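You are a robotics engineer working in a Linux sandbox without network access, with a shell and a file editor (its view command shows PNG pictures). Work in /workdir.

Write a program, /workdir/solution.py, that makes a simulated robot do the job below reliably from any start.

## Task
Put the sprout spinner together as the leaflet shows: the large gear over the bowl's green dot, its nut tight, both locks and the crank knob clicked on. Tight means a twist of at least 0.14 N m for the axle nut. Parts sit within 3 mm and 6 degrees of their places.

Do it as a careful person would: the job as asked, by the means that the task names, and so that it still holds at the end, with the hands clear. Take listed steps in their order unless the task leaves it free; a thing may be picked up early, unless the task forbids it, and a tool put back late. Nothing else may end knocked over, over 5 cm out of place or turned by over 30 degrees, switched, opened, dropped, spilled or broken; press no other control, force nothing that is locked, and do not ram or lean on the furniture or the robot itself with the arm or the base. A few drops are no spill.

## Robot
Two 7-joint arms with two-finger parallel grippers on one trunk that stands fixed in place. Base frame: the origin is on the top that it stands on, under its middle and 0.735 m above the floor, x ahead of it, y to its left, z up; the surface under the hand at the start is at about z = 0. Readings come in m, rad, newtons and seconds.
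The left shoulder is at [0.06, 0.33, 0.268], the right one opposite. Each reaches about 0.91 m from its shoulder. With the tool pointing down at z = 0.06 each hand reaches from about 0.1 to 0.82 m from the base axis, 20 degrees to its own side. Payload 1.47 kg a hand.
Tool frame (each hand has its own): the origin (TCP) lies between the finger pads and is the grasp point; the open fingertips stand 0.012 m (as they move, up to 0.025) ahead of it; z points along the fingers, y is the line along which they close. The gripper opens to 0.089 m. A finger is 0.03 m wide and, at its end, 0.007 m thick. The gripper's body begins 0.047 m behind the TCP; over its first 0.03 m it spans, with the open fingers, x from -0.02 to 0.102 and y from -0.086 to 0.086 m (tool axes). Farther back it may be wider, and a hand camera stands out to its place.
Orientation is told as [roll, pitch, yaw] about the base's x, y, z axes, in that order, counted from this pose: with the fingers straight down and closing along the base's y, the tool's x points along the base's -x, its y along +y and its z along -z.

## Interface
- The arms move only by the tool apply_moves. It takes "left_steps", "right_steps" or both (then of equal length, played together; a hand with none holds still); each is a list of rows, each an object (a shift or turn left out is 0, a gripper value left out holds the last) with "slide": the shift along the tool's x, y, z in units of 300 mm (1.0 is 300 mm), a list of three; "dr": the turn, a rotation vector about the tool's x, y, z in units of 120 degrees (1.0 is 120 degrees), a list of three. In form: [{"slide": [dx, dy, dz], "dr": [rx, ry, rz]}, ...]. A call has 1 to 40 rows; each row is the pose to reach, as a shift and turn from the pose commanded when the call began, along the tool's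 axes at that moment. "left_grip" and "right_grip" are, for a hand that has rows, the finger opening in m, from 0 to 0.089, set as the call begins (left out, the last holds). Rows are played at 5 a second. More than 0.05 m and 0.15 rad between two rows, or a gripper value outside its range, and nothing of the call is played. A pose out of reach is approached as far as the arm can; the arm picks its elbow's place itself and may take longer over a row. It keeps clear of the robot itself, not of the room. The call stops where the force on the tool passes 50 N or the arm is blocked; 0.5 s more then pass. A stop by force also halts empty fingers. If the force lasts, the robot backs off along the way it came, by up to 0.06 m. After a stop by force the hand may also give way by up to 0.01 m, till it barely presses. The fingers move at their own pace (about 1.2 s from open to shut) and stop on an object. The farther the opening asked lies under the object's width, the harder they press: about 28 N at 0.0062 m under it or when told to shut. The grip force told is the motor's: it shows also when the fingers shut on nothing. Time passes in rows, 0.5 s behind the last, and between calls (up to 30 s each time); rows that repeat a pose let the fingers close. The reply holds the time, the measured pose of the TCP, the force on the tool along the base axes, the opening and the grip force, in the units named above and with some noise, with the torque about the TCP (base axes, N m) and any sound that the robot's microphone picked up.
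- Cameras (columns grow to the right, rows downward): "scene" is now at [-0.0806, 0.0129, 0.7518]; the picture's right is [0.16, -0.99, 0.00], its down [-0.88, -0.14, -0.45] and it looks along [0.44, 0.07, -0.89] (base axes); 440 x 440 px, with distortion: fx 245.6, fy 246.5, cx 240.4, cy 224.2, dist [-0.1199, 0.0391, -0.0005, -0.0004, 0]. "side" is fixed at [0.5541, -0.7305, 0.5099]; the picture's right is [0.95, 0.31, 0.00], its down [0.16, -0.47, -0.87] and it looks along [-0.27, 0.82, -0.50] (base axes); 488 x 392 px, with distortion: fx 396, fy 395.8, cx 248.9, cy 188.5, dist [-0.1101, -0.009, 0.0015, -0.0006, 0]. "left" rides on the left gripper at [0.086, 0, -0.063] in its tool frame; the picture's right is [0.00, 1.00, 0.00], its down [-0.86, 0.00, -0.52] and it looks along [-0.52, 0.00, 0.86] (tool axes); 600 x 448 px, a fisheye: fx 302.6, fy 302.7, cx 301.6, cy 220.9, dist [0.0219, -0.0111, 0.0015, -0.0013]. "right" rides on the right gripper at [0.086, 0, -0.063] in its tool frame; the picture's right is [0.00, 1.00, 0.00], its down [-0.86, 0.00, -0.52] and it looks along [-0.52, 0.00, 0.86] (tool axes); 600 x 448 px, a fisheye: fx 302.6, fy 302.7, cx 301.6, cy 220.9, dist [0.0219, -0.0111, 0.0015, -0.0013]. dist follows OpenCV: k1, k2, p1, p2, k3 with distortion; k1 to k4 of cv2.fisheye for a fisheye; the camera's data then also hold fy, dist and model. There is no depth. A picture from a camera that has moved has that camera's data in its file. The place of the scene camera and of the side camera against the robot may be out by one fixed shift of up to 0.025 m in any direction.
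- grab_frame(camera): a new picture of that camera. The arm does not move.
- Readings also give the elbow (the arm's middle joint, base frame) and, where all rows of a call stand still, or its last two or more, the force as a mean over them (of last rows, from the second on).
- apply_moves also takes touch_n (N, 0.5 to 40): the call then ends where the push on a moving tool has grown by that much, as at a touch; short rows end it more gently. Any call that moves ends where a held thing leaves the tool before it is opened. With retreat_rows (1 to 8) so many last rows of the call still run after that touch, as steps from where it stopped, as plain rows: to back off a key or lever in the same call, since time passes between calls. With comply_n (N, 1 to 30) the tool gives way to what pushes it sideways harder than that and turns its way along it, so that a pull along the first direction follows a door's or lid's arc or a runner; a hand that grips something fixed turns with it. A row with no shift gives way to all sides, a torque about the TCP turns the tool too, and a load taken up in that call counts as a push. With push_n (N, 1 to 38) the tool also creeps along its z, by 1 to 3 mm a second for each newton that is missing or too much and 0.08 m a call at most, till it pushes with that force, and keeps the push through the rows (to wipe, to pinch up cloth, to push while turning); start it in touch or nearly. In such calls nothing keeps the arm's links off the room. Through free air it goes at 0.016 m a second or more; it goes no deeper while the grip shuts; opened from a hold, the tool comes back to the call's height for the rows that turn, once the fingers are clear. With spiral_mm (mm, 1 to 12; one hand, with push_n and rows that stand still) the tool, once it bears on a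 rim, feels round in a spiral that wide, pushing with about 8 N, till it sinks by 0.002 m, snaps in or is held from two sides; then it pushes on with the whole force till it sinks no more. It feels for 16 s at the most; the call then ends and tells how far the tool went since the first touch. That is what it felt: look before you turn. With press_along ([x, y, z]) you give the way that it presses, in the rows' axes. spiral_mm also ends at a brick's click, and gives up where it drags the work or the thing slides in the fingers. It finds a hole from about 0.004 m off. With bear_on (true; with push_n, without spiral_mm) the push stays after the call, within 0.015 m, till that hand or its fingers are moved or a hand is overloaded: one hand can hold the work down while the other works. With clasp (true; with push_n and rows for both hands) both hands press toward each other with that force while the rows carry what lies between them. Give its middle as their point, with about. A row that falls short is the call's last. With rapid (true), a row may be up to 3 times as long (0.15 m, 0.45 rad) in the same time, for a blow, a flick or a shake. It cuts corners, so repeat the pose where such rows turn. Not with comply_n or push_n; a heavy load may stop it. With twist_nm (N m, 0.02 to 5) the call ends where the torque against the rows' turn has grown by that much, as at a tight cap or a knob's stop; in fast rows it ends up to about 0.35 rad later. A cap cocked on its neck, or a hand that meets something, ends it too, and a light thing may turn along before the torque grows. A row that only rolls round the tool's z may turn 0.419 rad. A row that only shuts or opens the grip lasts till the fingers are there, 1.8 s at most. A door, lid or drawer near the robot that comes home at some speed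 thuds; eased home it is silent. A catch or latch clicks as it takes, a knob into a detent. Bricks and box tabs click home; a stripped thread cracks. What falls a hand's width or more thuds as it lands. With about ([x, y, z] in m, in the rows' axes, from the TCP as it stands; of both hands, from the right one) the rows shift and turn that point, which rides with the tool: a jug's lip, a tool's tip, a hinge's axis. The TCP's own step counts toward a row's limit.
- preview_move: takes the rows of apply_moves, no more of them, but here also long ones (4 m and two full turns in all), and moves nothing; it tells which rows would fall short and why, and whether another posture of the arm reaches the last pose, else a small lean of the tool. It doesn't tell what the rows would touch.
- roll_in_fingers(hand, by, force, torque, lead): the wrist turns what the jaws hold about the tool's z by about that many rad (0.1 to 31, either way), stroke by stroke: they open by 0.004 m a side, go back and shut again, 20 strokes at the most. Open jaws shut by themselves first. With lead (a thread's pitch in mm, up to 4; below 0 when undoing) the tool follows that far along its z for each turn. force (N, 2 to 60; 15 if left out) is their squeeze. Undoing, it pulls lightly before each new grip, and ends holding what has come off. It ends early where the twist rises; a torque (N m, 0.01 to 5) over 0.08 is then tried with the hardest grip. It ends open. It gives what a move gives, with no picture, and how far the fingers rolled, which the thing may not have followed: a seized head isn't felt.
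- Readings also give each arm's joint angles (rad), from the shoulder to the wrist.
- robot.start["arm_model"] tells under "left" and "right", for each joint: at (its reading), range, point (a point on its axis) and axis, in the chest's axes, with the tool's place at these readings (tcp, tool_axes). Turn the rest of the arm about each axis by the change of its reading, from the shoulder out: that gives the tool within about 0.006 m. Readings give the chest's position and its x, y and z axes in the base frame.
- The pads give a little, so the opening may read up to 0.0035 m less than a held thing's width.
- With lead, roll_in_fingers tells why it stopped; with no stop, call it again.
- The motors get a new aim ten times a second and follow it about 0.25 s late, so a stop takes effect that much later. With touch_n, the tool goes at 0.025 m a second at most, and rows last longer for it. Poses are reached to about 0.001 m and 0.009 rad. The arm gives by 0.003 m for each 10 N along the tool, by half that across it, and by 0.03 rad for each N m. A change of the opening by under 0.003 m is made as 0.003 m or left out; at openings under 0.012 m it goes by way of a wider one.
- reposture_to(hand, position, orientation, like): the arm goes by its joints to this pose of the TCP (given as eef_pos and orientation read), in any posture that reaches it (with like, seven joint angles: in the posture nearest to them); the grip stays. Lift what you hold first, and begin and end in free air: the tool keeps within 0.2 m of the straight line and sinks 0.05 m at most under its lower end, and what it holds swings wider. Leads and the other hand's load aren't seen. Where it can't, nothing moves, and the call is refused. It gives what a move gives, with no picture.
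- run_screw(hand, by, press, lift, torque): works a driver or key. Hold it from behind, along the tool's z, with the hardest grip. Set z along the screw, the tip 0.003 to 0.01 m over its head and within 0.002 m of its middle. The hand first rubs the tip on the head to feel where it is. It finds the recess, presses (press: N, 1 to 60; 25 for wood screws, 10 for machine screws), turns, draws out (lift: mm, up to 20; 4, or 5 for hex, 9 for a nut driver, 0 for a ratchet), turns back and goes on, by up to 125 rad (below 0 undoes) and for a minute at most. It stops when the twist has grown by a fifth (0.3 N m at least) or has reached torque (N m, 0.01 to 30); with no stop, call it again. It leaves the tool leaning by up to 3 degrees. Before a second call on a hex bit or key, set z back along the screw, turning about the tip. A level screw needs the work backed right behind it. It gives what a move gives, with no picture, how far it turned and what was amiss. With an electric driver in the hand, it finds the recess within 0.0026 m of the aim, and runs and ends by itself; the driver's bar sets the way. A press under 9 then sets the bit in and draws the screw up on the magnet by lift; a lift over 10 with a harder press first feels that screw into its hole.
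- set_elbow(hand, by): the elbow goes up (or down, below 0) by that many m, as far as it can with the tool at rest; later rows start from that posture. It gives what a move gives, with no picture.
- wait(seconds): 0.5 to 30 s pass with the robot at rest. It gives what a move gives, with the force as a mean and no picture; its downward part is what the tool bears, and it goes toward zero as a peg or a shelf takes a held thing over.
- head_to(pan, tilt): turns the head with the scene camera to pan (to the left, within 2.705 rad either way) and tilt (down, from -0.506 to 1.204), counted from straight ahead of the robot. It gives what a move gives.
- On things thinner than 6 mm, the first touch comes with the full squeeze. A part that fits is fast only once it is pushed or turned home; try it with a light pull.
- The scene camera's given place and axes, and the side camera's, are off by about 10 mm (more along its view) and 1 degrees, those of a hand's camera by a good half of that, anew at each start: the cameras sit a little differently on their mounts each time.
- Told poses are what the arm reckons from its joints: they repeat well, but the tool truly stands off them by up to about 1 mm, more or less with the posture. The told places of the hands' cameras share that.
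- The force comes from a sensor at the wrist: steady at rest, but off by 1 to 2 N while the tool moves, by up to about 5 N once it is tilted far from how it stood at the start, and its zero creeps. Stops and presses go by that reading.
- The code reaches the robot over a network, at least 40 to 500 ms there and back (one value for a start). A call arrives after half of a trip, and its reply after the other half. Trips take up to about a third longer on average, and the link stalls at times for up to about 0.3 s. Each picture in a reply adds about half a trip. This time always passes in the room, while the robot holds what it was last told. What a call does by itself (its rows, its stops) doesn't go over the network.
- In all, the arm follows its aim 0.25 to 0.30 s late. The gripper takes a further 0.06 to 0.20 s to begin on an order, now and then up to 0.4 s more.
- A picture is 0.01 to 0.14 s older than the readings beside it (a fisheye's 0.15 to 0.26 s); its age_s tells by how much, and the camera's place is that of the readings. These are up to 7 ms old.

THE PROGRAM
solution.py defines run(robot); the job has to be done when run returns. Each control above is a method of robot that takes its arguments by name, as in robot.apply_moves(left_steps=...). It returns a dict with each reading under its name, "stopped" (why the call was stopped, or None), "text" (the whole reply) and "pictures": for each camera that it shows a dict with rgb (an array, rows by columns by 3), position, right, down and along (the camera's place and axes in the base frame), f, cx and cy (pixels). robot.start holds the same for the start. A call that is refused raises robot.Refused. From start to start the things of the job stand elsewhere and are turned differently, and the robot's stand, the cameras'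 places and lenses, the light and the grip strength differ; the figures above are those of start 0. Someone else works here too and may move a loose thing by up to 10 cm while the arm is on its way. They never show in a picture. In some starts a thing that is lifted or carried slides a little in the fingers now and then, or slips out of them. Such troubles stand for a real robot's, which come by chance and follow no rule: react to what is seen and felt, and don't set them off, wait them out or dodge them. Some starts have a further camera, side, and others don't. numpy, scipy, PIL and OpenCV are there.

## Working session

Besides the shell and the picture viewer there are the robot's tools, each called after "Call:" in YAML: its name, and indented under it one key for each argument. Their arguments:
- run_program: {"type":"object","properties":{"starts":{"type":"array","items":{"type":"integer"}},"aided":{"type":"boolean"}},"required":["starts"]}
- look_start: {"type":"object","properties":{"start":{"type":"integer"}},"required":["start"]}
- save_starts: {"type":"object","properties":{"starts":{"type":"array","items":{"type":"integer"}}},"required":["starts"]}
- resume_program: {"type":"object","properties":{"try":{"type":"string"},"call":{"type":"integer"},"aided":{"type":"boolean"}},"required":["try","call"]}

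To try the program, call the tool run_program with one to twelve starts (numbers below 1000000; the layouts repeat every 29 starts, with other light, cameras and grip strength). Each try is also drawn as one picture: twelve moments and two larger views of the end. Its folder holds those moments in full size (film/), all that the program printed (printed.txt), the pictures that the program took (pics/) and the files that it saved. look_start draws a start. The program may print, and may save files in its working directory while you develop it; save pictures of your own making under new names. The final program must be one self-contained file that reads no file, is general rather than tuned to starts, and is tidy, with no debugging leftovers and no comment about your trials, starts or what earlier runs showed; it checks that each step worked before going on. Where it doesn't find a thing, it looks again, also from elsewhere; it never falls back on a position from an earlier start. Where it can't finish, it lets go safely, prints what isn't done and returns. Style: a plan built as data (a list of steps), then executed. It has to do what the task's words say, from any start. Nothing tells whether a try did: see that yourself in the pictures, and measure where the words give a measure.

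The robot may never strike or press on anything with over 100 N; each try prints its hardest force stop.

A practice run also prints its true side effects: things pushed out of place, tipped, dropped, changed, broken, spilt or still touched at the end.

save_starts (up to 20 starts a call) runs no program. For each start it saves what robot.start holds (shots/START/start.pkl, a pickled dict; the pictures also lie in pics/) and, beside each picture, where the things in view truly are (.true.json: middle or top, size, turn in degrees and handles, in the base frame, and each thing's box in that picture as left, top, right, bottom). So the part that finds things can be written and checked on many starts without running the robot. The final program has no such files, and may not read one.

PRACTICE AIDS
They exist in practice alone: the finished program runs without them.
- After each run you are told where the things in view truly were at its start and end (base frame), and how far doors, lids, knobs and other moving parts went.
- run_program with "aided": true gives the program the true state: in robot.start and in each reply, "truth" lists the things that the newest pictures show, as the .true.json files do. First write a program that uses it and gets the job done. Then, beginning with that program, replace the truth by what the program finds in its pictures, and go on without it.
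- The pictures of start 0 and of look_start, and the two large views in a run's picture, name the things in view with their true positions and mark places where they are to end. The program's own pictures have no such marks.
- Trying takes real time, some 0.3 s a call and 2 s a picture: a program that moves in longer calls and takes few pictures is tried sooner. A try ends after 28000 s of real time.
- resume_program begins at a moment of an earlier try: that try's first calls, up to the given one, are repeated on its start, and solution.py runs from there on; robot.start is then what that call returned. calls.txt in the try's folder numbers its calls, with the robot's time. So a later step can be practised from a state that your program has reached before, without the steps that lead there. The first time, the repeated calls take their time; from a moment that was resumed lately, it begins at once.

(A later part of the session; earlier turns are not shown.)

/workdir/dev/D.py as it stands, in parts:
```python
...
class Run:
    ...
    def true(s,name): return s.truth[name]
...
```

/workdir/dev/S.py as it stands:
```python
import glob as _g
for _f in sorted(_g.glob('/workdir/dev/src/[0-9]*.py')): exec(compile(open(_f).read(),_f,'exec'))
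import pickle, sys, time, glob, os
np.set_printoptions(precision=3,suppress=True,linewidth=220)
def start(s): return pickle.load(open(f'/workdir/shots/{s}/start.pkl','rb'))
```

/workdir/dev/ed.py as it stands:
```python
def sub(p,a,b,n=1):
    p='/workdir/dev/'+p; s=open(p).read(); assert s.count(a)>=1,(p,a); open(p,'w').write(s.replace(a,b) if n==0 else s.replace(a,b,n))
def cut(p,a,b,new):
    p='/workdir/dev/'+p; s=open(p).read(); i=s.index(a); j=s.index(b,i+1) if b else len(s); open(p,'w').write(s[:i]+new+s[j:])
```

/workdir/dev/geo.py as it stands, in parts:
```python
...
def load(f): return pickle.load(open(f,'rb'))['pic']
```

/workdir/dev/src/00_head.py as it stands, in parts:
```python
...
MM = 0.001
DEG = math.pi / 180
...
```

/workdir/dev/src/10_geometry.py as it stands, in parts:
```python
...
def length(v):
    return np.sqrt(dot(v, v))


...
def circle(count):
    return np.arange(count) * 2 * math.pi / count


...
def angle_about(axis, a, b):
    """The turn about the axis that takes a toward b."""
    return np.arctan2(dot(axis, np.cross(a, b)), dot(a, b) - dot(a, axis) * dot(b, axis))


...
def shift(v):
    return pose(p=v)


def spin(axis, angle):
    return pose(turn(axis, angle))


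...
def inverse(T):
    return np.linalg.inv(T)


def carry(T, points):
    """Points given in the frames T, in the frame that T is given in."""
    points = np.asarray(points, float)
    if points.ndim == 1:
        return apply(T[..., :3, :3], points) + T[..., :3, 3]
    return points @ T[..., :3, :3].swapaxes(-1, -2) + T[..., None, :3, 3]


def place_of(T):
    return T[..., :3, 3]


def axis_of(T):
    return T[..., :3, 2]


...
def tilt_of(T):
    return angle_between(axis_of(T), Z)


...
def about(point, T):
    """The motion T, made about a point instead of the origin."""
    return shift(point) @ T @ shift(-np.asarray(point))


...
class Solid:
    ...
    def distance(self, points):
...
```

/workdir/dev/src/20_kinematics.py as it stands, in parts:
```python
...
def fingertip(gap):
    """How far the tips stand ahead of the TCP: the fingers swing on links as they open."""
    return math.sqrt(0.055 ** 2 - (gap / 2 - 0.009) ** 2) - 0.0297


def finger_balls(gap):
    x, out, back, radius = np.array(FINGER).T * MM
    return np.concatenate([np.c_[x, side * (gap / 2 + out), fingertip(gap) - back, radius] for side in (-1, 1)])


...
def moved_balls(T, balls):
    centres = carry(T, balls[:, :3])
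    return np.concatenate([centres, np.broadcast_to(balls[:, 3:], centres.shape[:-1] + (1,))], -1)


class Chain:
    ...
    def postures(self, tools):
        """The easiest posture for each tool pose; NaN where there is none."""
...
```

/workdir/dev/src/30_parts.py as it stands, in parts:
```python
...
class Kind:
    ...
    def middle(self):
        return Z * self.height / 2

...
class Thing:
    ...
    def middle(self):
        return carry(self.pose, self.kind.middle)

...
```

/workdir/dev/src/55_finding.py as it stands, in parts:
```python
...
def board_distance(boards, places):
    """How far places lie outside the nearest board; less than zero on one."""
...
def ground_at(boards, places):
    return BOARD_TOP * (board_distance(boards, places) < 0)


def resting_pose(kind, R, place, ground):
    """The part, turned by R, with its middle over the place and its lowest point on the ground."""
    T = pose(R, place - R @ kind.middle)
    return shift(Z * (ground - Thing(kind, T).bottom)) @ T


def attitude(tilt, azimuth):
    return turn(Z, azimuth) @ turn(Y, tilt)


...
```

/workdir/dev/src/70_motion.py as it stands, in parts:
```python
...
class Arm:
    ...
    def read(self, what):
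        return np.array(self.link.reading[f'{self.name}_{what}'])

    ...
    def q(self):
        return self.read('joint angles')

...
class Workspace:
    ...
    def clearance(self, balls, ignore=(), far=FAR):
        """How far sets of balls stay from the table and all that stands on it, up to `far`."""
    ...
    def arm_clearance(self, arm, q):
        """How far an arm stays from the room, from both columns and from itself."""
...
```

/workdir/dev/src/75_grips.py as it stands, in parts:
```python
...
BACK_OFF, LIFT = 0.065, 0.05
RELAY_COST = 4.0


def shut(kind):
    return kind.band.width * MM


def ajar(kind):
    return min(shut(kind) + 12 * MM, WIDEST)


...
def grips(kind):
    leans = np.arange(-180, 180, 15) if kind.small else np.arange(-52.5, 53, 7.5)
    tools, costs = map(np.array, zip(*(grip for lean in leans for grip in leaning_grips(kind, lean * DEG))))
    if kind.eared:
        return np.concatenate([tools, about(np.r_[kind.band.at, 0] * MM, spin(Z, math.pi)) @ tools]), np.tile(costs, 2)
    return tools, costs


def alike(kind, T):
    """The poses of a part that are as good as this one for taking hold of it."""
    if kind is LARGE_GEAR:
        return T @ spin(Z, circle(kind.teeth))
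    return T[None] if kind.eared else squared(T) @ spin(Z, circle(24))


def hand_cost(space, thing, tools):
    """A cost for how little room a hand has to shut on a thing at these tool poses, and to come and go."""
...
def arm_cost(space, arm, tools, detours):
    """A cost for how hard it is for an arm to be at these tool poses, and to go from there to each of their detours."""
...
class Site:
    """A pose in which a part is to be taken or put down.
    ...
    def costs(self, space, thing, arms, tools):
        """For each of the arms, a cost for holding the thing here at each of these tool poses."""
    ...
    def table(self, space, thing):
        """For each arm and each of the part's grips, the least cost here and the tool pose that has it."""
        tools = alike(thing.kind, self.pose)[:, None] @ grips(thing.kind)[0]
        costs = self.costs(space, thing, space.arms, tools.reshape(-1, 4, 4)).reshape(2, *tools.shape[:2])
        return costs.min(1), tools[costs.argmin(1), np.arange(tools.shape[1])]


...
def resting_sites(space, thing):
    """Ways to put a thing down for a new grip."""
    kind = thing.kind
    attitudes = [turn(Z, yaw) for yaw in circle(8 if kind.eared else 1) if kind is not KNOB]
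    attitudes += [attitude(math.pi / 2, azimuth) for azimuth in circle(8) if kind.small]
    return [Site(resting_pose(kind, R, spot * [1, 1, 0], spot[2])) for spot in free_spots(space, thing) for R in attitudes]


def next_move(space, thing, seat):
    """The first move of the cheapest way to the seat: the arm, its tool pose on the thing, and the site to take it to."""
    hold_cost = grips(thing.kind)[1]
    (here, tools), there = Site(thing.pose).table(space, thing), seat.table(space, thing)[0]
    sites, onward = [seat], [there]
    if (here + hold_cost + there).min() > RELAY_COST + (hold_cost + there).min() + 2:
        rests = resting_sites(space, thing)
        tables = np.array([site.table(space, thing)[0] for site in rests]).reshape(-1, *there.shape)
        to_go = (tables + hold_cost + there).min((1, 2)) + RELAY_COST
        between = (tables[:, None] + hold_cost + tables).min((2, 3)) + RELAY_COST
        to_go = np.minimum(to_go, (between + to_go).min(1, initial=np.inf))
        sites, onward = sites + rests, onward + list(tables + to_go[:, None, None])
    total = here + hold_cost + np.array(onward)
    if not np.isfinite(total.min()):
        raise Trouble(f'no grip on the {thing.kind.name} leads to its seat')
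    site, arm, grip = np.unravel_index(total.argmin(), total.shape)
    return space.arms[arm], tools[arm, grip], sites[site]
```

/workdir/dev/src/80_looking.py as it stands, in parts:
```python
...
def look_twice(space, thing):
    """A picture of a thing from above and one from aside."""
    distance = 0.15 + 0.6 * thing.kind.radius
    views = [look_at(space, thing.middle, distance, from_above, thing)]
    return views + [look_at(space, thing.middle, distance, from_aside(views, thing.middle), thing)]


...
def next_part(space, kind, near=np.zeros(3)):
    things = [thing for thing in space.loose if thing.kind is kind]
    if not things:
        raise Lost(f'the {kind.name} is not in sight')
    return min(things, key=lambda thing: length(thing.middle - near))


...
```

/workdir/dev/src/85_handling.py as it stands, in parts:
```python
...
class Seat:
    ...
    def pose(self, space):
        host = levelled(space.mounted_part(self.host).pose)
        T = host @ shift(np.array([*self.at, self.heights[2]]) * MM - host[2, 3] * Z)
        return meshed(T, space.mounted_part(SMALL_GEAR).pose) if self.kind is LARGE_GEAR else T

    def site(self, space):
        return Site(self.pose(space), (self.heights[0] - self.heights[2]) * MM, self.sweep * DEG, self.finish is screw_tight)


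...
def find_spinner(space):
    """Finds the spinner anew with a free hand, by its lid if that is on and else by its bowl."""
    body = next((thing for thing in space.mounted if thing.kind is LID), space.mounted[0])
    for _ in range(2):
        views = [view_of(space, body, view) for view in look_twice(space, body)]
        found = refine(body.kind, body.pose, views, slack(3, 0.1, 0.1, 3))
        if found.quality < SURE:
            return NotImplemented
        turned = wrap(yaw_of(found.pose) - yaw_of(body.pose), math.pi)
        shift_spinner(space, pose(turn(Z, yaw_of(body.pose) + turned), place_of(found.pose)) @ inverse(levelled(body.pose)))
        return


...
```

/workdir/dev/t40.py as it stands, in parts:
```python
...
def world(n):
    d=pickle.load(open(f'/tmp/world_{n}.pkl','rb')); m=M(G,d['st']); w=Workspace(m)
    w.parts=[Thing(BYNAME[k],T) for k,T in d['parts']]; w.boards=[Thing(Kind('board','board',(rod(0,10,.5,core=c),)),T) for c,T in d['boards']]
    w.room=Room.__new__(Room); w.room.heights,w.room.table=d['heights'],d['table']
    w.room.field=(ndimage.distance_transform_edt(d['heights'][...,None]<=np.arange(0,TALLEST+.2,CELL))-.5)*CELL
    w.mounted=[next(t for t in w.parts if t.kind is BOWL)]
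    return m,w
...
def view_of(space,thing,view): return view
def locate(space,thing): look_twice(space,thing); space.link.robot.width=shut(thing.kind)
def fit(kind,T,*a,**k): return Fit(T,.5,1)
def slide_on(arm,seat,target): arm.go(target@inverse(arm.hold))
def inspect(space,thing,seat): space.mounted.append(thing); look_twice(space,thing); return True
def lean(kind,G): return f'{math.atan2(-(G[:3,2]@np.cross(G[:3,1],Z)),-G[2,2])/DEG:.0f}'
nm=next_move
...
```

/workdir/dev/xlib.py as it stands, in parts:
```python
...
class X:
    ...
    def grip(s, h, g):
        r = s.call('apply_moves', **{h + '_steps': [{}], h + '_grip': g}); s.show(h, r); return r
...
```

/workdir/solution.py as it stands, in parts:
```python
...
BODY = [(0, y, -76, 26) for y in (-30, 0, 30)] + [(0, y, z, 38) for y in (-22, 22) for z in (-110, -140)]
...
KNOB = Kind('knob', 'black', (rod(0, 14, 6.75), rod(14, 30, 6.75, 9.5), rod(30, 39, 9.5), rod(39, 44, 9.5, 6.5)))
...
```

```bash
cd /workdir/dev; python - <<'E'
from ed import *
sub('t40.py',"def locate(space,thing): look_twice(space,thing); space.link.robot.width=shut(thing.kind)","""def locate(space,thing):
    if getattr(thing,'put',0): thing.pose=shift(Z*(ground_at(space.boards,thing.middle)-thing.bottom))@thing.pose
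    look_twice(space,thing); space.link.robot.width=shut(thing.kind)
pd=put_down
def put_down(space,arm,site): arm.load.put=1; pd(space,arm,site)""")
E
(timeout 500 python -u t40.py 0 6 7 12 2 > /tmp/a.txt 2>&1 &) ; timeout 500 python -u t40.py 17 22 23 16 11 > /tmp/b.txt 2>&1; sleep 5; cat /tmp/a.txt /tmp/b.txt | grep -v -i "warn\|as_euler"
```

```text
0 sim 468 cpu 36 baske:l a15 u-4 d3 t15 | drive:l a-0 u0 d12 t0 | lid:l a-0 u0 d11 t0 | lock:r a-30 u10 d5 t30 [3s] | lock:l a-30 u11 d2 t30 | small:r a15 u3 d4 t15 | large:l a0 u-0 d1 t0 | nut:l a-15 u-0 d10 t15 RELAY0 [5s] | nut:l a0 u0 d12 t0 | knob:r a-120 u9 d4 t30 RELAY90 [4s] | knob:r a-30 u-11 d6 t60 setbacks 0
6 sim 467 cpu 31 baske:l a-30 u11 d5 t30 | drive:l a-0 u-0 d12 t0 | lid:r a-0 u0 d11 t0 | lock:r a-90 u8 d5 t0 RELAY90 | lock:r a-30 u-11 d5 t60 | lock:l a-15 u-0 d2 t15 | small:l a-15 u-5 d4 t15 | large:r a-22 u12 d1 t22 | nut:r a-30 u-7 d5 t30 RELAY0 | nut:r a-0 u0 d12 t0 | !!no grip on the knob leads to its seat | !!no grip on the knob leads to its seat | !!no grip on the knob leads to its seat setbacks 2
  arm.follow(stops, target)
  reply = getattr(self.robot, control)(**arguments)
7 sim 423 cpu 18 baske:r a22 u-10 d5 t15 | drive:l a0 u-0 d12 t1 | lid:r a0 u-0 d11 t0 | lock:r a-30 u10 d5 t30 | lock:l a-105 u5 d4 t17 RELAY90 [3s] | lock:l a90 u-8 d5 t0 | small:l a-15 u-5 d4 t15 | large:r a15 u-12 d1 t10 | nut:l a-0 u-0 d11 t2 | knob:r a60 u9 d4 t30 setbacks 0
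12 sim 395 cpu 20 baske:l a15 u-4 d3 t15 | drive:l a-7 u0 d12 t7 | lid:l a-0 u-0 d11 t0 | lock:l a0 u0 d6 t0 | lock:l a-90 u11 d6 t0 RELAY90 [4s] | lock:l a-45 u-8 d1 t45 | small:l a-30 u7 d2 t29 | large:l a-15 u12 d1 t15 | nut:l a-0 u0 d12 t0 | knob:l a-75 u-3 d3 t15 setbacks 1
2 sim 340 cpu 25 baske:l a-30 u11 d5 t30 | drive:l a0 u-0 d11 t0 | lid:r a-0 u-0 d11 t0 | lock:l a-30 u10 d4 t30 | lock:r a-30 u11 d2 t30 | small:r a-15 u-3 d4 t16 | large:r a30 u-13 d1 t22 | !!no grip on the nut leads to its seat | !!no grip on the nut leads to its seat | !!no grip on the nut leads to its seat setbacks 0
17 sim 442 cpu 38 baske:l a8 u-1 d4 t7 | drive:l a-7 u0 d12 t9 | lid:r a-0 u0 d11 t0 [3s] | lock:r a-30 u11 d2 t30 | lock:l a0 u0 d6 t0 | small:l a15 u5 d4 t15 | large:r a-7 u9 d2 t7 | nut:r a-30 u-0 d7 t30 RELAY0 [6s] | nut:l a-0 u0 d12 t0 | knob:r a-105 u3 d3 t15 RELAY90 [4s] | knob:r a-30 u-11 d6 t60 setbacks 0
  arm.follow(stops, target)
  reply = getattr(self.robot, control)(**arguments)
22 sim 467 cpu 29 baske:r a15 u-4 d3 t14 | drive:l a-0 u-0 d12 t0 | lid:r a-0 u-0 d11 t0 | lock:r a-15 u-0 d2 t15 | lock:l a-120 u6 d1 t20 RELAY90 [3s] | lock:r a90 u-9 d5 t0 | small:l a15 u5 d4 t15 | large:r a0 u0 d1 t0 | nut:r a-30 u-7 d5 t30 RELAY0 [4s] | nut:l a-0 u-0 d12 t0 | knob:r a75 u3 d4 t15 setbacks 0
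23 sim 386 cpu 18 baske:r a-30 u11 d5 t22 | drive:r a-0 u0 d12 t0 | lid:r a-0 u-0 d11 t0 | lock:r a0 u-0 d6 t0 | lock:r a90 u-11 d5 t0 | small:l a15 u5 d4 t15 | large:r a-37 u13 d1 t28 | nut:r a-0 u-0 d12 t1 | knob:r a-105 u3 d4 t15 RELAY90 | knob:r a-30 u-11 d6 t60 setbacks 0
16 sim 328 cpu 27 baske:l a-30 u11 d5 t30 | drive:l a-15 u-0 d11 t15 | lid:r a0 u0 d11 t0 | lock:r a-75 u8 d1 t15 | lock:r a-30 u10 d4 t30 | small:r a-15 u-5 d5 t15 | large:r a-30 u13 d2 t23 | !!no grip on the nut leads to its seat | !!no grip on the nut leads to its seat | !!no grip on the nut leads to its seat setbacks 0
11 sim 410 cpu 23 baske:l a15 u-4 d3 t15 | drive:l a8 u-0 d12 t1 | lid:r a0 u-0 d11 t0 | lock:l a-30 u11 d2 t34 | lock:r a-30 u10 d4 t30 | small:l a15 u5 d4 t9 | large:r a38 u-13 d1 t29 | nut:r a-15 u-8 d10 t15 RELAY0 [4s] | nut:l a0 u0 d12 t0 | knob:l a-60 u-9 d4 t30 setbacks 2
```

```bash
cd /workdir/dev; cat > t42.py <<'E'
import sys; args=sys.argv[1:]; sys.argv=sys.argv[:1]; __name__='x'
exec(open('/workdir/dev/t40.py').read())
n,upto=int(args[0]),int(args[1])
m,w=world(n); OUT=[]
for step in PLAN[3:upto]:
    seat=step.arguments[0]; th=next_part(w,seat.kind,place_of(seat.pose(w))); th.pose=shift(-seat.travel*MM*Z)@seat.pose(w); w.mounted.append(th)
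seat=PLAN[upto].arguments[0]; th=next_part(w,seat.kind,place_of(seat.pose(w))); k=th.kind
print(k.name,th.middle,tilt_of(th.pose)/DEG,axis_of(th.pose),'bottom',th.bottom,'seat',place_of(seat.pose(w)))
Gs,hc=grips(k); here,tools=Site(th.pose).table(w,th); site=seat.site(w); there,t2=site.table(w,th)
def desc(g):
    c=carry(inverse(g),np.array([*k.band.at,np.mean(k.band.z)])*MM); return f"a{lean(k,g)} u{c[0]*1000:.0f} d{(fingertip(shut(k))-c[2])*1000:.1f}"
rests=resting_sites(w,th); tables=np.array([s.table(w,th)[0] for s in rests])
print([ (tuple(place_of(s.pose).round(2)),round(tilt_of(s.pose)/DEG)) for s in rests[::8]])
up=np.array([tilt_of(s.pose)<.1 for s in rests])
for i,g in enumerate(Gs):
    print(desc(g),f'hold {hc[i]:.2f}','here',here[:,i].round(1),'there',there[:,i].round(1),'lying',tables[~up][:,:,i].min(0).round(1), 'up',tables[up][:,:,i].min(0).round(1) if up.any() else '')
E
timeout 300 python t42.py 2 10
```

```text
nut [ 0.384 -0.404  0.013] 180.0 [ 0.  0. -1.] bottom 8.119049529908828e-10 seat [0.264 0.088 0.111]
[((np.float64(0.44), np.float64(-0.39), np.float64(0.0)), 0), ((np.float64(0.43), np.float64(-0.38), np.float64(0.01)), 90), ((np.float64(0.24), np.float64(-0.11), np.float64(0.02)), 90)]
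a-180 u0 d3.0 hold 1.05 here [inf inf] there [inf inf] lying [inf inf] up [inf inf]
a-180 u0 d5.0 hold 0.81 here [inf inf] there [inf inf] lying [inf inf] up [inf inf]
a-180 u0 d6.0 hold 0.73 here [inf inf] there [inf inf] lying [inf inf] up [inf inf]
a-180 u0 d11.5 hold 0.57 here [inf inf] there [inf inf] lying [inf inf] up [inf inf]
a-180 u5 d3.0 hold 1.18 here [inf inf] there [inf inf] lying [inf inf] up [inf inf]
a-180 u5 d5.0 hold 0.94 here [inf inf] there [inf inf] lying [inf inf] up [inf inf]
a-180 u5 d6.0 hold 0.86 here [inf inf] there [inf inf] lying [inf inf] up [inf inf]
a-180 u5 d11.5 hold 0.69 here [inf inf] there [inf inf] lying [inf inf] up [inf inf]
a-180 u6 d3.0 hold 1.20 here [inf inf] there [inf inf] lying [inf inf] up [inf inf]
a-180 u6 d5.0 hold 0.96 here [inf inf] there [inf inf] lying [inf inf] up [inf inf]
a-180 u6 d6.0 hold 0.88 here [inf inf] there [inf inf] lying [inf inf] up [inf inf]
a-180 u6 d11.5 hold 0.72 here [inf inf] there [inf inf] lying [inf inf] up [inf inf]
a-165 u-10 d2.0 hold 1.49 here [inf inf] there [inf inf] lying [inf inf] up [inf inf]
a-165 u-10 d4.0 hold 1.16 here [inf inf] there [inf inf] lying [inf inf] up [inf inf]
a-165 u-10 d5.0 hold 1.06 here [inf inf] there [inf inf] lying [inf inf] up [inf inf]
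a-165 u0 d11.0 hold 0.57 here [inf inf] there [inf inf] lying [inf inf] up [inf inf]
a-165 u4 d0.0 hold 2.03 here [inf 1.6] there [inf inf] lying [inf inf] up [inf inf]
a-165 u5 d1.0 hold 1.64 here [inf 2.2] there [inf inf] lying [inf inf] up [inf inf]
a-165 u6 d0.5 hold 1.84 here [inf  2.] there [inf inf] lying [inf inf] up [inf inf]
a-165 u7 d11.0 hold 0.74 here [inf inf] there [inf inf] lying [inf inf] up [inf inf]
a-165 u8 d9.5 hold 0.78 here [inf inf] there [inf inf] lying [inf inf] up [inf inf]
a-150 u-12 d2.0 hold 1.56 here [0.4 0.4] there [inf inf] lying [inf inf] up [inf inf]
a-150 u-11 d3.5 hold 1.24 here [0.4 0.5] there [inf inf] lying [inf inf] up [inf inf]
a-150 u-11 d4.5 hold 1.13 here [0.9 0.9] there [inf inf] lying [inf inf] up [inf inf]
a-150 u0 d10.5 hold 0.57 here [inf inf] there [inf inf] lying [inf inf] up [inf inf]
a-150 u8 d9.0 hold 0.79 here [inf inf] there [inf inf] lying [inf inf] up [inf inf]
a-150 u9 d8.0 hold 0.88 here [inf inf] there [inf inf] lying [inf inf] up [inf inf]
a-135 u-13 d2.0 hold 1.61 here [1.2 0.7] there [inf inf] lying [inf inf] up [inf inf]
a-135 u-11 d3.0 hold 1.30 here [1.3 0.8] there [inf inf] lying [inf inf] up [inf inf]
a-135 u-11 d4.0 hold 1.13 here [1.6 1.1] there [inf inf] lying [inf inf] up [inf inf]
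a-135 u0 d9.5 hold 0.57 here [inf inf] there [inf inf] lying [inf inf] up [inf inf]
a-135 u7 d7.0 hold 0.80 here [inf inf] there [inf inf] lying [inf inf] up [inf inf]
a-135 u8 d6.0 hold 0.91 here [inf inf] there [inf inf] lying [inf inf] up [inf inf]
a-120 u-13 d3.0 hold 1.59 here [2.7 2.2] there [inf inf] lying [inf inf] up [inf inf]
a-120 u-11 d3.5 hold 1.22 here [inf inf] there [inf inf] lying [inf inf] up [inf inf]
a-120 u-10 d3.5 hold 1.13 here [inf inf] there [inf inf] lying [inf inf] up [inf inf]
a-120 u0 d8.5 hold 0.57 here [inf inf] there [inf inf] lying [inf inf] up [inf inf]
a-120 u4 d6.0 hold 0.71 here [inf inf] there [inf inf] lying [1.  1.1] up [inf inf]
a-120 u6 d5.5 hold 0.80 here [inf inf] there [inf inf] lying [0.3 0.4] up [inf inf]
a-105 u-13 d2.0 hold 2.13 here [inf inf] there [inf inf] lying [0.2 0.2] up [inf inf]
a-105 u-13 d3.5 hold 1.62 here [inf inf] there [inf inf] lying [0.8 0.8] up [inf inf]
a-105 u-13 d4.5 hold 1.56 here [inf inf] there [inf inf] lying [inf inf] up [inf inf]
a-105 u-11 d2.5 hold 1.57 here [inf inf] there [inf inf] lying [0.2 0.2] up [inf inf]
a-105 u-11 d4.0 hold 1.22 here [inf inf] there [inf inf] lying [0.8 0.8] up [inf inf]
a-105 u-11 d5.0 hold 1.19 here [inf inf] there [inf inf] lying [inf inf] up [inf inf]
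a-105 u-10 d2.5 hold 1.47 here [inf inf] there [inf inf] lying [0.2 0.2] up [inf inf]
a-105 u-10 d4.0 hold 1.11 here [inf inf] there [inf inf] lying [0.7 0.7] up [inf inf]
a-105 u-10 d5.0 hold 1.06 here [inf inf] there [inf inf] lying [1.1 1.1] up [inf inf]
a-105 u0 d5.5 hold 0.59 here [inf inf] there [inf inf] lying [0.2 0.2] up [inf inf]
a-105 u0 d7.0 hold 0.57 here [inf inf] there [inf inf] lying [0.8 0.8] up [inf inf]
a-90 u0 d5.0 hold 0.57 here [inf inf] there [inf inf] lying [0.  0.3] up [inf inf]
a-90 u2 d5.0 hold 0.62 here [inf inf] there [inf inf] lying [0.  0.2] up [inf inf]
a-75 u0 d5.5 hold 0.59 here [inf inf] there [inf inf] lying [0.2 0.2] up [inf inf]
a-75 u0 d7.0 hold 0.57 here [inf inf] there [inf inf] lying [0.9 0.8] up [inf inf]
a-75 u1 d5.0 hold 0.64 here [inf inf] there [inf inf] lying [0.2 0.2] up [inf inf]
a-75 u1 d6.5 hold 0.59 here [inf inf] there [inf inf] lying [0.8 0.7] up [inf inf]
a-75 u1 d7.0 hold 0.59 here [inf inf] there [inf inf] lying [1. 1.] up [inf inf]
a-75 u3 d4.5 hold 0.74 here [inf inf] there [inf inf] lying [0.2 0.2] up [inf inf]
a-75 u3 d6.0 hold 0.65 here [inf inf] there [inf inf] lying [0.8 0.7] up [inf inf]
a-75 u3 d7.0 hold 0.64 here [inf inf] there [inf inf] lying [inf inf] up [inf inf]
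a-60 u-6 d5.5 hold 0.80 here [inf inf] there [inf inf] lying [0.4 0.4] up [inf inf]
a-60 u-4 d6.0 hold 0.71 here [inf inf] there [inf inf] lying [1.1 1.1] up [inf inf]
a-60 u-2 d3.0 hold 1.03 here [inf inf] there [inf inf] lying [0.4 0.4] up [inf inf]
a-60 u-1 d2.5 hold 1.16 here [inf inf] there [inf inf] lying [0.4 0.5] up [inf inf]
a-60 u-1 d4.0 hold 0.81 here [inf inf] there [inf inf] lying [0.9 1.1] up [inf inf]
a-60 u0 d3.5 hold 0.87 here [inf inf] there [inf inf] lying [1.  1.2] up [inf inf]
a-60 u0 d7.0 hold 0.58 here [inf inf] there [inf inf] lying [inf inf] up [inf inf]
a-60 u0 d8.5 hold 0.57 here [inf inf] there [inf inf] lying [inf inf] up [inf inf]
a-60 u1 d1.5 hold 1.68 here [inf inf] there [inf inf] lying [0.4 0.6] up [inf inf]
a-60 u1 d3.0 hold 1.01 here [inf inf] there [inf inf] lying [1.  1.2] up [inf inf]
a-60 u2 d8.5 hold 0.62 here [inf inf] there [inf inf] lying [inf inf] up [inf inf]
a-60 u4 d8.0 hold 0.67 here [inf inf] there [inf inf] lying [inf inf] up [inf inf]
a-45 u-8 d6.0 hold 0.91 here [inf inf] there [inf inf] lying [0.7 0.8] up [inf inf]
a-45 u-7 d7.0 hold 0.80 here [inf inf] there [inf inf] lying [1.3 1.4] up [inf inf]
a-45 u-5 d3.0 hold 1.15 here [inf inf] there [inf inf] lying [0.7 0.9] up [inf inf]
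a-45 u-4 d2.0 hold 1.38 here [inf inf] there [inf inf] lying [0.7 0.9] up [inf inf]
a-45 u-4 d4.0 hold 0.95 here [inf inf] there [inf inf] lying [1.3 1.5] up [inf inf]
a-45 u-3 d1.0 hold 1.79 here [inf inf] there [inf inf] lying [0.7 0.9] up [1.9 1.4]
a-45 u-3 d3.0 hold 1.10 here [inf inf] there [inf inf] lying [1.3 1.5] up [inf inf]
a-45 u-2 d2.0 hold 1.33 here [inf inf] there [inf inf] lying [1.3 1.5] up [1.9 1.4]
a-45 u-0 d8.0 hold 0.58 here [inf inf] there [inf inf] lying [inf inf] up [inf inf]
a-45 u-0 d9.5 hold 0.57 here [inf inf] there [inf inf] lying [inf inf] up [inf inf]
a-45 u1 d7.5 hold 0.62 here [inf inf] there [inf inf] lying [inf inf] up [inf inf]
a-45 u4 d8.0 hold 0.68 here [inf inf] there [inf inf] lying [inf inf] up [inf 1.6]
a-30 u-9 d8.0 hold 0.88 here [inf inf] there [inf inf] lying [1.7 2.1] up [inf inf]
a-30 u-8 d5.5 hold 0.95 here [inf inf] there [inf inf] lying [1.7 2.1] up [0.9 0.8]
a-30 u-8 d9.0 hold 0.79 here [inf inf] there [inf inf] lying [2.4 2.9] up [inf inf]
a-30 u-7 d4.5 hold 1.01 here [inf inf] there [inf inf] lying [1.7 2.1] up [0.3 0.3]
a-30 u-7 d6.0 hold 0.87 here [inf inf] there [inf inf] lying [2.  2.5] up [0.8 0.8]
a-30 u-6 d3.0 hold 1.19 here [inf inf] there [inf inf] lying [1.7 2.1] up [0.3 0.3]
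a-30 u-6 d5.5 hold 0.88 here [inf inf] there [inf inf] lying [2.4 2.8] up [0.4 0.3]
a-30 u-5 d4.0 hold 1.02 here [inf inf] there [inf inf] lying [2.5 2.9] up [0.3 0.3]
a-30 u0 d7.0 hold 0.64 here [inf inf] there [inf inf] lying [inf inf] up [0.3 0.3]
a-30 u0 d9.0 hold 0.58 here [inf inf] there [inf inf] lying [inf inf] up [0.4 0.4]
a-30 u0 d10.0 hold 0.57 here [inf inf] there [inf inf] lying [inf inf] up [0.8 0.8]
a-30 u0 d10.5 hold 0.57 here [inf inf] there [inf inf] lying [inf inf] up [1. 1.]
a-15 u-8 d7.5 hold 0.84 here [inf inf] there [inf inf] lying [inf inf] up [0.2 0.2]
a-15 u-8 d9.5 hold 0.78 here [inf inf] there [inf inf] lying [inf inf] up [0.2 0.2]
a-15 u-7 d10.0 hold 0.75 here [inf inf] there [inf inf] lying [inf inf] up [0.2 0.2]
a-15 u-7 d11.0 hold 0.74 here [inf inf] there [inf inf] lying [inf inf] up [0.7 0.7]
a-15 u-6 d7.5 hold 0.79 here [inf inf] there [inf inf] lying [inf inf] up [0.2 0.2]
a-15 u0 d10.0 hold 0.57 here [inf inf] there [inf inf] lying [inf inf] up [0.2 0.2]
a-15 u0 d11.0 hold 0.57 here [inf inf] there [inf inf] lying [inf inf] up [0.2 0.2]
a-0 u0 d11.5 hold 0.57 here [inf inf] there [0. 0.] lying [inf inf] up [0.  0.4]
a15 u-0 d10.0 hold 0.57 here [inf inf] there [inf inf] lying [inf inf] up [0.2 0.2]
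a15 u-0 d11.0 hold 0.57 here [inf inf] there [inf inf] lying [inf inf] up [0.2 0.2]
a15 u6 d7.5 hold 0.79 here [inf inf] there [inf inf] lying [inf inf] up [0.2 0.2]
a15 u7 d10.0 hold 0.75 here [inf inf] there [inf inf] lying [inf inf] up [0.2 0.3]
a15 u7 d11.0 hold 0.74 here [inf inf] there [inf inf] lying [inf inf] up [0.7 0.7]
a15 u8 d7.5 hold 0.84 here [inf inf] there [inf inf] lying [inf inf] up [0.2 0.2]
a15 u8 d9.5 hold 0.78 here [inf inf] there [inf inf] lying [inf inf] up [0.2 0.2]
a30 u0 d7.0 hold 0.64 here [inf inf] there [inf inf] lying [inf inf] up [0.3 0.4]
a30 u0 d9.0 hold 0.58 here [inf inf] there [inf inf] lying [inf inf] up [0.4 0.4]
a30 u0 d10.0 hold 0.57 here [inf inf] there [inf inf] lying [inf inf] up [0.8 0.9]
a30 u0 d10.5 hold 0.57 here [inf inf] there [inf inf] lying [inf inf] up [1.  1.1]
a30 u5 d4.0 hold 1.02 here [inf inf] there [inf inf] lying [inf inf] up [0.3 0.4]
a30 u6 d3.0 hold 1.19 here [inf inf] there [inf inf] lying [inf inf] up [0.3 0.4]
a30 u6 d5.5 hold 0.88 here [inf inf] there [inf inf] lying [inf inf] up [0.3 0.5]
a30 u7 d4.5 hold 1.01 here [inf inf] there [inf inf] lying [inf inf] up [0.3 0.4]
a30 u7 d6.0 hold 0.87 here [inf inf] there [inf inf] lying [inf inf] up [0.8 0.9]
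a30 u8 d5.5 hold 0.95 here [inf inf] there [inf inf] lying [inf inf] up [0.8 1. ]
a30 u8 d9.0 hold 0.79 here [inf inf] there [inf inf] lying [inf inf] up [inf inf]
a30 u9 d8.0 hold 0.88 here [inf inf] there [inf inf] lying [inf inf] up [inf inf]
a45 u-4 d8.0 hold 0.68 here [inf inf] there [inf inf] lying [inf inf] up [0.6 0.7]
a45 u-1 d7.5 hold 0.62 here [inf inf] there [inf inf] lying [inf inf] up [0.6 0.7]
a45 u0 d8.0 hold 0.58 here [inf inf] there [inf inf] lying [inf inf] up [1.1 1.2]
a45 u0 d9.5 hold 0.57 here [inf inf] there [inf inf] lying [inf inf] up [inf inf]
a45 u2 d2.0 hold 1.33 here [inf inf] there [inf inf] lying [inf inf] up [0.6 0.7]
a45 u3 d1.0 hold 1.79 here [inf inf] there [inf inf] lying [inf inf] up [0.6 0.7]
a45 u3 d3.0 hold 1.10 here [inf inf] there [inf inf] lying [inf inf] up [0.6 0.7]
a45 u4 d2.0 hold 1.38 here [inf inf] there [inf inf] lying [inf inf] up [0.6 0.7]
a45 u4 d4.0 hold 0.95 here [inf inf] there [inf inf] lying [inf inf] up [1.1 1.2]
a45 u5 d3.0 hold 1.15 here [inf inf] there [inf inf] lying [inf inf] up [1.1 1.2]
a45 u7 d7.0 hold 0.80 here [inf inf] there [inf inf] lying [inf inf] up [inf inf]
a45 u8 d6.0 hold 0.91 here [inf inf] there [inf inf] lying [inf inf] up [inf inf]
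a60 u-4 d8.0 hold 0.67 here [inf inf] there [inf inf] lying [inf inf] up [1.5 1.9]
a60 u-2 d8.5 hold 0.62 here [inf inf] there [inf inf] lying [inf inf] up [1.8 2.2]
a60 u-1 d1.5 hold 1.68 here [inf inf] there [inf inf] lying [0.3 0.4] up [1.5 1.8]
a60 u-1 d3.0 hold 1.01 here [inf inf] there [inf inf] lying [0.9 1. ] up [1.6 1.8]
a60 u0 d3.5 hold 0.87 here [inf inf] there [inf inf] lying [0.9 1. ] up [1.7 1.9]
a60 u-0 d7.0 hold 0.58 here [inf inf] there [inf inf] lying [inf inf] up [2.4 2.7]
a60 u0 d8.5 hold 0.57 here [inf inf] there [inf inf] lying [inf inf] up [inf inf]
a60 u1 d2.5 hold 1.16 here [inf inf] there [inf inf] lying [0.3 0.4] up [1.7 1.9]
a60 u1 d4.0 hold 0.81 here [inf inf] there [inf inf] lying [0.9 0.9] up [2.1 2.4]
a60 u2 d3.0 hold 1.03 here [inf inf] there [inf inf] lying [0.3 0.4] up [2.3 2.6]
a60 u4 d6.0 hold 0.71 here [inf inf] there [inf inf] lying [1.  1.1] up [inf inf]
a60 u6 d5.5 hold 0.80 here [inf inf] there [inf inf] lying [0.3 0.4] up [inf inf]
a75 u-3 d4.5 hold 0.74 here [inf inf] there [inf inf] lying [0.2 0.2] up [inf inf]
a75 u-3 d6.0 hold 0.65 here [inf inf] there [inf inf] lying [0.7 0.7] up [inf inf]
a75 u-3 d7.0 hold 0.64 here [inf inf] there [inf inf] lying [inf inf] up [inf inf]
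a75 u-1 d5.0 hold 0.64 here [inf inf] there [inf inf] lying [0.2 0.2] up [inf inf]
a75 u-1 d6.5 hold 0.59 here [inf inf] there [inf inf] lying [0.7 0.7] up [inf inf]
a75 u-1 d7.0 hold 0.59 here [inf inf] there [inf inf] lying [0.9 0.9] up [inf inf]
a75 u-0 d5.5 hold 0.59 here [inf inf] there [inf inf] lying [0.2 0.2] up [inf inf]
a75 u0 d7.0 hold 0.57 here [inf inf] there [inf inf] lying [0.8 0.8] up [inf inf]
a90 u-2 d5.0 hold 0.62 here [inf inf] there [inf inf] lying [0.  0.2] up [inf inf]
a90 u0 d5.0 hold 0.57 here [inf inf] there [inf inf] lying [0.  0.2] up [inf inf]
a105 u-0 d5.5 hold 0.59 here [inf inf] there [inf inf] lying [0.2 0.2] up [inf inf]
a105 u-0 d7.0 hold 0.57 here [inf inf] there [inf inf] lying [0.9 0.8] up [inf inf]
a105 u10 d2.5 hold 1.47 here [inf inf] there [inf inf] lying [0.2 0.2] up [inf inf]
a105 u10 d4.0 hold 1.11 here [inf inf] there [inf inf] lying [0.7 0.7] up [inf inf]
a105 u10 d5.0 hold 1.06 here [inf inf] there [inf inf] lying [1.2 1.2] up [inf inf]
a105 u11 d2.5 hold 1.57 here [inf inf] there [inf inf] lying [0.2 0.2] up [inf inf]
a105 u11 d4.0 hold 1.22 here [inf inf] there [inf inf] lying [0.8 0.8] up [inf inf]
a105 u11 d5.0 hold 1.19 here [inf inf] there [inf inf] lying [inf inf] up [inf inf]
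a105 u13 d2.0 hold 2.13 here [inf inf] there [inf inf] lying [0.2 0.2] up [inf inf]
a105 u13 d3.5 hold 1.62 here [inf inf] there [inf inf] lying [0.9 0.8] up [inf inf]
a105 u13 d4.5 hold 1.56 here [inf inf] there [inf inf] lying [inf inf] up [inf inf]
a120 u-6 d5.5 hold 0.80 here [inf inf] there [inf inf] lying [0.5 0.4] up [inf inf]
a120 u-4 d6.0 hold 0.71 here [inf inf] there [inf inf] lying [1.1 1.1] up [inf inf]
a120 u0 d8.5 hold 0.57 here [inf inf] there [inf inf] lying [inf inf] up [inf inf]
a120 u10 d3.5 hold 1.13 here [inf inf] there [inf inf] lying [inf inf] up [inf inf]
a120 u11 d3.5 hold 1.22 here [inf inf] there [inf inf] lying [inf inf] up [inf inf]
a120 u13 d3.0 hold 1.59 here [inf inf] there [inf inf] lying [inf inf] up [inf inf]
a135 u-8 d6.0 hold 0.91 here [inf inf] there [inf inf] lying [0.7 0.7] up [inf inf]
a135 u-7 d7.0 hold 0.80 here [inf inf] there [inf inf] lying [1.3 1.3] up [inf inf]
a135 u0 d9.5 hold 0.57 here [inf inf] there [inf inf] lying [inf inf] up [inf inf]
a135 u11 d3.0 hold 1.30 here [inf inf] there [inf inf] lying [inf inf] up [inf inf]
a135 u11 d4.0 hold 1.13 here [inf inf] there [inf inf] lying [inf inf] up [inf inf]
a135 u13 d2.0 hold 1.61 here [inf inf] there [inf inf] lying [inf inf] up [inf inf]
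a150 u-9 d8.0 hold 0.88 here [inf inf] there [inf inf] lying [1.6 2.2] up [inf inf]
a150 u-8 d9.0 hold 0.79 here [inf inf] there [inf inf] lying [2.3 2.9] up [inf inf]
a150 u0 d10.5 hold 0.57 here [inf inf] there [inf inf] lying [inf inf] up [inf inf]
a150 u11 d3.5 hold 1.24 here [0.7 0.4] there [inf inf] lying [inf inf] up [inf inf]
a150 u11 d4.5 hold 1.13 here [1.2 0.8] there [inf inf] lying [inf inf] up [inf inf]
a150 u12 d2.0 hold 1.56 here [0.5 0.3] there [inf inf] lying [inf inf] up [inf inf]
a165 u-8 d9.5 hold 0.78 here [inf inf] there [inf inf] lying [inf inf] up [inf inf]
a165 u-7 d11.0 hold 0.74 here [inf inf] there [inf inf] lying [inf inf] up [inf inf]
a165 u-6 d0.5 hold 1.84 here [inf 1.3] there [inf inf] lying [inf inf] up [inf inf]
a165 u-5 d1.0 hold 1.64 here [inf 1.5] there [inf inf] lying [inf inf] up [inf inf]
a165 u-4 d0.0 hold 2.03 here [inf  1.] there [inf inf] lying [inf inf] up [inf inf]
a165 u-0 d11.0 hold 0.57 here [inf inf] there [inf inf] lying [inf inf] up [inf inf]
a165 u10 d2.0 hold 1.49 here [inf  2.] there [inf inf] lying [inf inf] up [inf inf]
a165 u10 d4.0 hold 1.16 here [inf 2.2] there [inf inf] lying [inf inf] up [inf inf]
a165 u10 d5.0 hold 1.06 here [inf 2.7] there [inf inf] lying [inf inf] up [inf inf]
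```

```bash
cd /workdir/dev; python - <<'E'
from ed import *
sub('src/75_grips.py','''    attitudes += [attitude(math.pi / 2, azimuth) for azimuth in circle(8) if kind.small]
''','''    tilts = [90 * DEG] * kind.small + [TOPPLING] * (kind.small and tilt_of(thing.pose) > TOPPLING)
    attitudes += [attitude(tilt, azimuth) for tilt in tilts for azimuth in circle(8)]
''')
sub('src/75_grips.py','RELAY_COST = 4.0\n','RELAY_COST = 4.0\nTOPPLING = 115 * DEG\n')
sub('src/75_grips.py','''"""Ways to put a thing down for a new grip."""''','''"""Ways to put a thing down for a new grip. One that is upside down can be tipped so that it settles on its side."""''')
sub('src/75_grips.py','''        to_go = np.minimum(to_go, (between + to_go).min(1, initial=np.inf))
''','''        for _ in range(2):
            to_go = np.minimum(to_go, (between + to_go).min(1, initial=np.inf))
''')
sub('t40.py',"""    if getattr(thing,'put',0): thing.pose=""","""    if getattr(thing,'put',0) and tilt_of(thing.pose)>100*DEG: thing.pose=about(thing.middle,spin(np.cross(axis_of(thing.pose),Z),tilt_of(thing.pose)-math.pi/2))@thing.pose
    if getattr(thing,'put',0): thing.pose=""")
sub('t42.py',"for i,g in enumerate(Gs):\n","for i,g in enumerate(Gs):\n  if np.isfinite(here[:,i].min()):\n")
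E
(timeout 500 python -u t40.py 2 16 > /tmp/a.txt 2>&1 &) ; timeout 300 python t42.py 6 11 | head -40; sleep 60; cat /tmp/a.txt
```

```text
knob [ 0.151 -0.388  0.014] 100.50388855079639 [-0.873 -0.453 -0.182] bottom 0.0010967101974689655 seat [ 0.286 -0.018  0.103]
[((np.float64(0.4), np.float64(-0.42), np.float64(0.02)), 90), ((np.float64(0.16), np.float64(0.11), np.float64(0.01)), 90)]
2 sim 499 cpu 34 baske:l a-30 u11 d5 t30 | drive:l a0 u-0 d11 t0 | lid:r a-0 u-0 d11 t0 | lock:l a-30 u10 d4 t30 | lock:r a-30 u11 d2 t30 | small:r a-15 u-3 d4 t16 | large:r a30 u-13 d1 t22 | nut:r a-135 u-11 d3 t45 RELAY115 [4s] | nut:r a60 u1 d3 t30 RELAY0 | nut:r a0 u0 d12 t0 | knob:l a-105 u3 d4 t15 RELAY90 [3s] | knob:l a-75 u-3 d3 t15 setbacks 0
16 sim 548 cpu 25 baske:l a-30 u11 d5 t30 | drive:l a-15 u-0 d11 t15 | lid:r a0 u0 d11 t0 | lock:r a-75 u8 d1 t15 | lock:r a-30 u10 d4 t30 | small:r a-15 u-5 d5 t15 | large:r a-30 u13 d2 t23 | nut:r a-135 u-11 d3 t45 RELAY115 | nut:r a-105 u-0 d5 t15 RELAY90 | nut:r a60 u-1 d1 t30 RELAY0 | nut:r a0 u-0 d12 t0 | knob:r a-120 u9 d4 t30 RELAY90 | knob:r a-30 u-11 d6 t60 | !!the right arm has no free way | knob:l a-45 u-9 d3 t45 setbacks 2
```

```bash
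cd /workdir/dev; cat > t43.py <<'E'
import sys; args=sys.argv[1:]; sys.argv=sys.argv[:1]; __name__='x'
exec(open('/workdir/dev/t40.py').read())
m,w=world(6); th=next_part(w,KNOB); k=KNOB; arm=w.arms[1]
print([ (t.kind.name,t.middle.round(3)) for t in w.parts if length(t.middle-th.middle)<.2])
print('room',w.room.distance(th.middle[None]), 'board',board_distance(w.boards,th.middle))
for name,T in (('as is',th.pose),('level',resting_pose(k,attitude(math.pi/2,angle_about(Z,X,axis_of(th.pose))),th.middle*[1,1,0],ground_at(w.boards,th.middle)))):
    th.pose=T
    tools=(alike(k,T)[:,None]@grips(k)[0]).reshape(-1,4,4)
    h=hand_cost(w,th,tools); ok=np.isfinite(h); q=arm.chain.postures(tools[ok]); r=np.isfinite(q).all(1)
    print(name,'hand ok',ok.sum(),'ik ok',r.sum(), 'clear',np.sort(w.arm_clearance(arm,q[r]))[-5:] if r.any() else '', 'arm',np.sort(arm_cost(w,arm,tools[ok],[backed]))[:3], np.sort(Site(T).costs(w,th,[arm],tools)[0])[:3])
E
python t43.py; python - <<'E'
import json,glob
for f in glob.glob('/workdir/shots/6/pics/*right*.true.json')[:1]+glob.glob('/workdir/shots/6/pics/*scene*.true.json')[:1]:
    d=json.load(open(f)); d=d if isinstance(d,list) else d.get('things',d)
    print([x for x in d if 'knob' in str(x)][:1])
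E
```

```text
[('large gear', array([ 0.241, -0.23 ,  0.017])), ('knob', array([ 0.151, -0.388,  0.014]))]
room [0.177] board 0.010242291563766437
as is hand ok 29 ik ok 4 clear [-0.007 -0.006 -0.005 -0.004] arm [inf inf inf] [inf inf inf]
level hand ok 8 ik ok 0 clear  arm [inf inf inf] [inf inf inf]
[{'name': 'black crank knob', 'centre': [0.151, -0.388, 0.013], 'size': [0.019, 0.019, 0.044], 'yaw': 136.0, 'tilt': 104, 'foot_top_z': [-0.005, 0.031], 'box': [69, -30, 108, 12]}]
[{'name': 'black crank knob', 'centre': [0.151, -0.388, 0.013], 'size': [0.019, 0.019, 0.044], 'yaw': 136.0, 'tilt': 104, 'foot_top_z': [-0.005, 0.031], 'box': [341, 254, 349, 263]}]
```

```bash
cd /workdir/dev; cat > t43.py <<'E'
import sys; args=sys.argv[1:]; sys.argv=sys.argv[:1]; __name__='x'
exec(open('/workdir/dev/t40.py').read())
m,w=world(6); th=next_part(w,KNOB); k=KNOB; arm=w.arms[1]; T=th.pose
def desc(g):
    c=carry(inverse(g),np.array([*k.band.at,np.mean(k.band.z)])*MM); return f"a{lean(k,g)} u{c[0]*1000:.0f} d{(fingertip(shut(k))-c[2])*1000:.1f}"
tools=(alike(k,T)[:,None]@grips(k)[0]).reshape(-1,4,4)
q=arm.chain.postures(tools); r=np.isfinite(q).all(1)&(tools[:,2,2]<-.4)&(abs(tools[:,2,1])<.3)
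tools,q=tools[r],q[r]
fing=w.clearance(moved_balls(tools,np.concatenate([finger_balls(shut(k)),finger_balls(ajar(k))])),[th]); body=w.clearance(moved_balls(tools,np.array(BODY)*MM),[th]); ac=w.arm_clearance(arm,q)
way=w.clearance(moved_balls(tools,np.concatenate([finger_balls(ajar(k))[::2]-[0,0,b,0] for b in (.012,.03,.065)])),[th])
for i in np.argsort(-np.minimum(fing,np.minimum(body,ac)/4))[:12]: print(desc(inverse(T)@tools[i]),tools[i,:3,2].round(2),'roll',tools[i,2,1].round(2),f'fing {fing[i]*1e3:.1f} way {way[i]*1e3:.1f} body {body[i]*1e3:.0f} arm {ac[i]*1e3:.0f}',q[i].round(2))
E
python t43.py
```

```text
a150 u-11 d6.0 [-0.74 -0.24 -0.63] roll 0.25 fing -0.5 way -0.6 body 27 arm 5 [-0.06  0.04  0.    2.85 -0.31  1.13  2.71]
a135 u-9 d3.0 [-0.59 -0.1  -0.8 ] roll 0.25 fing -0.6 way 1.9 body 52 arm 3 [-0.22 -0.26  0.    3.01 -0.27  1.01  2.54]
a-135 u9 d3.0 [-0.59 -0.1  -0.8 ] roll -0.25 fing -0.6 way 0.3 body 10 arm 1 [-0.22 -0.25  0.    3.01 -0.27  1.01 -0.61]
a135 u-9 d5.0 [-0.59 -0.1  -0.8 ] roll 0.25 fing -0.9 way 0.7 body 50 arm 2 [-0.22 -0.25  0.    3.01 -0.27  1.    2.54]
a-135 u9 d5.0 [-0.59 -0.1  -0.8 ] roll -0.25 fing -0.9 way -1.3 body 8 arm -0 [-0.22 -0.25  0.    3.01 -0.27  1.   -0.61]
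a135 u-9 d3.0 [-0.5  -0.26 -0.82] roll 0.0 fing 3.2 way 6.2 body 57 arm -4 [-0.05 -0.4   0.    3.11 -0.35  1.    2.89]
a135 u-9 d5.0 [-0.5  -0.26 -0.82] roll 0.0 fing 3.3 way 5.0 body 55 arm -5 [-0.05 -0.4   0.    3.11 -0.35  0.99  2.89]
a165 u-11 d10.0 [-0.77 -0.48 -0.42] roll -0.25 fing -1.5 way 3.5 body -3 arm -2 [ 0.19  0.3   0.    2.72 -0.35  1.24 -2.9 ]
a-135 u9 d3.0 [-0.5  -0.26 -0.82] roll 0.0 fing 3.2 way 6.0 body 12 arm -6 [-0.05 -0.4   0.    3.11 -0.35  1.   -0.25]
a165 u-8 d4.0 [-0.77 -0.48 -0.42] roll -0.25 fing -1.6 way 3.5 body -3 arm 3 [ 0.2   0.31  0.    2.7  -0.34  1.25 -2.9 ]
a-135 u9 d5.0 [-0.5  -0.26 -0.82] roll 0.0 fing 3.3 way 4.4 body 11 arm -7 [-0.05 -0.4   0.    3.11 -0.35  0.99 -0.25]
a150 u-10 d7.0 [-0.74 -0.24 -0.63] roll 0.25 fing -1.8 way -1.6 body 25 arm 4 [-0.06  0.05  0.    2.85 -0.31  1.12  2.71]
```

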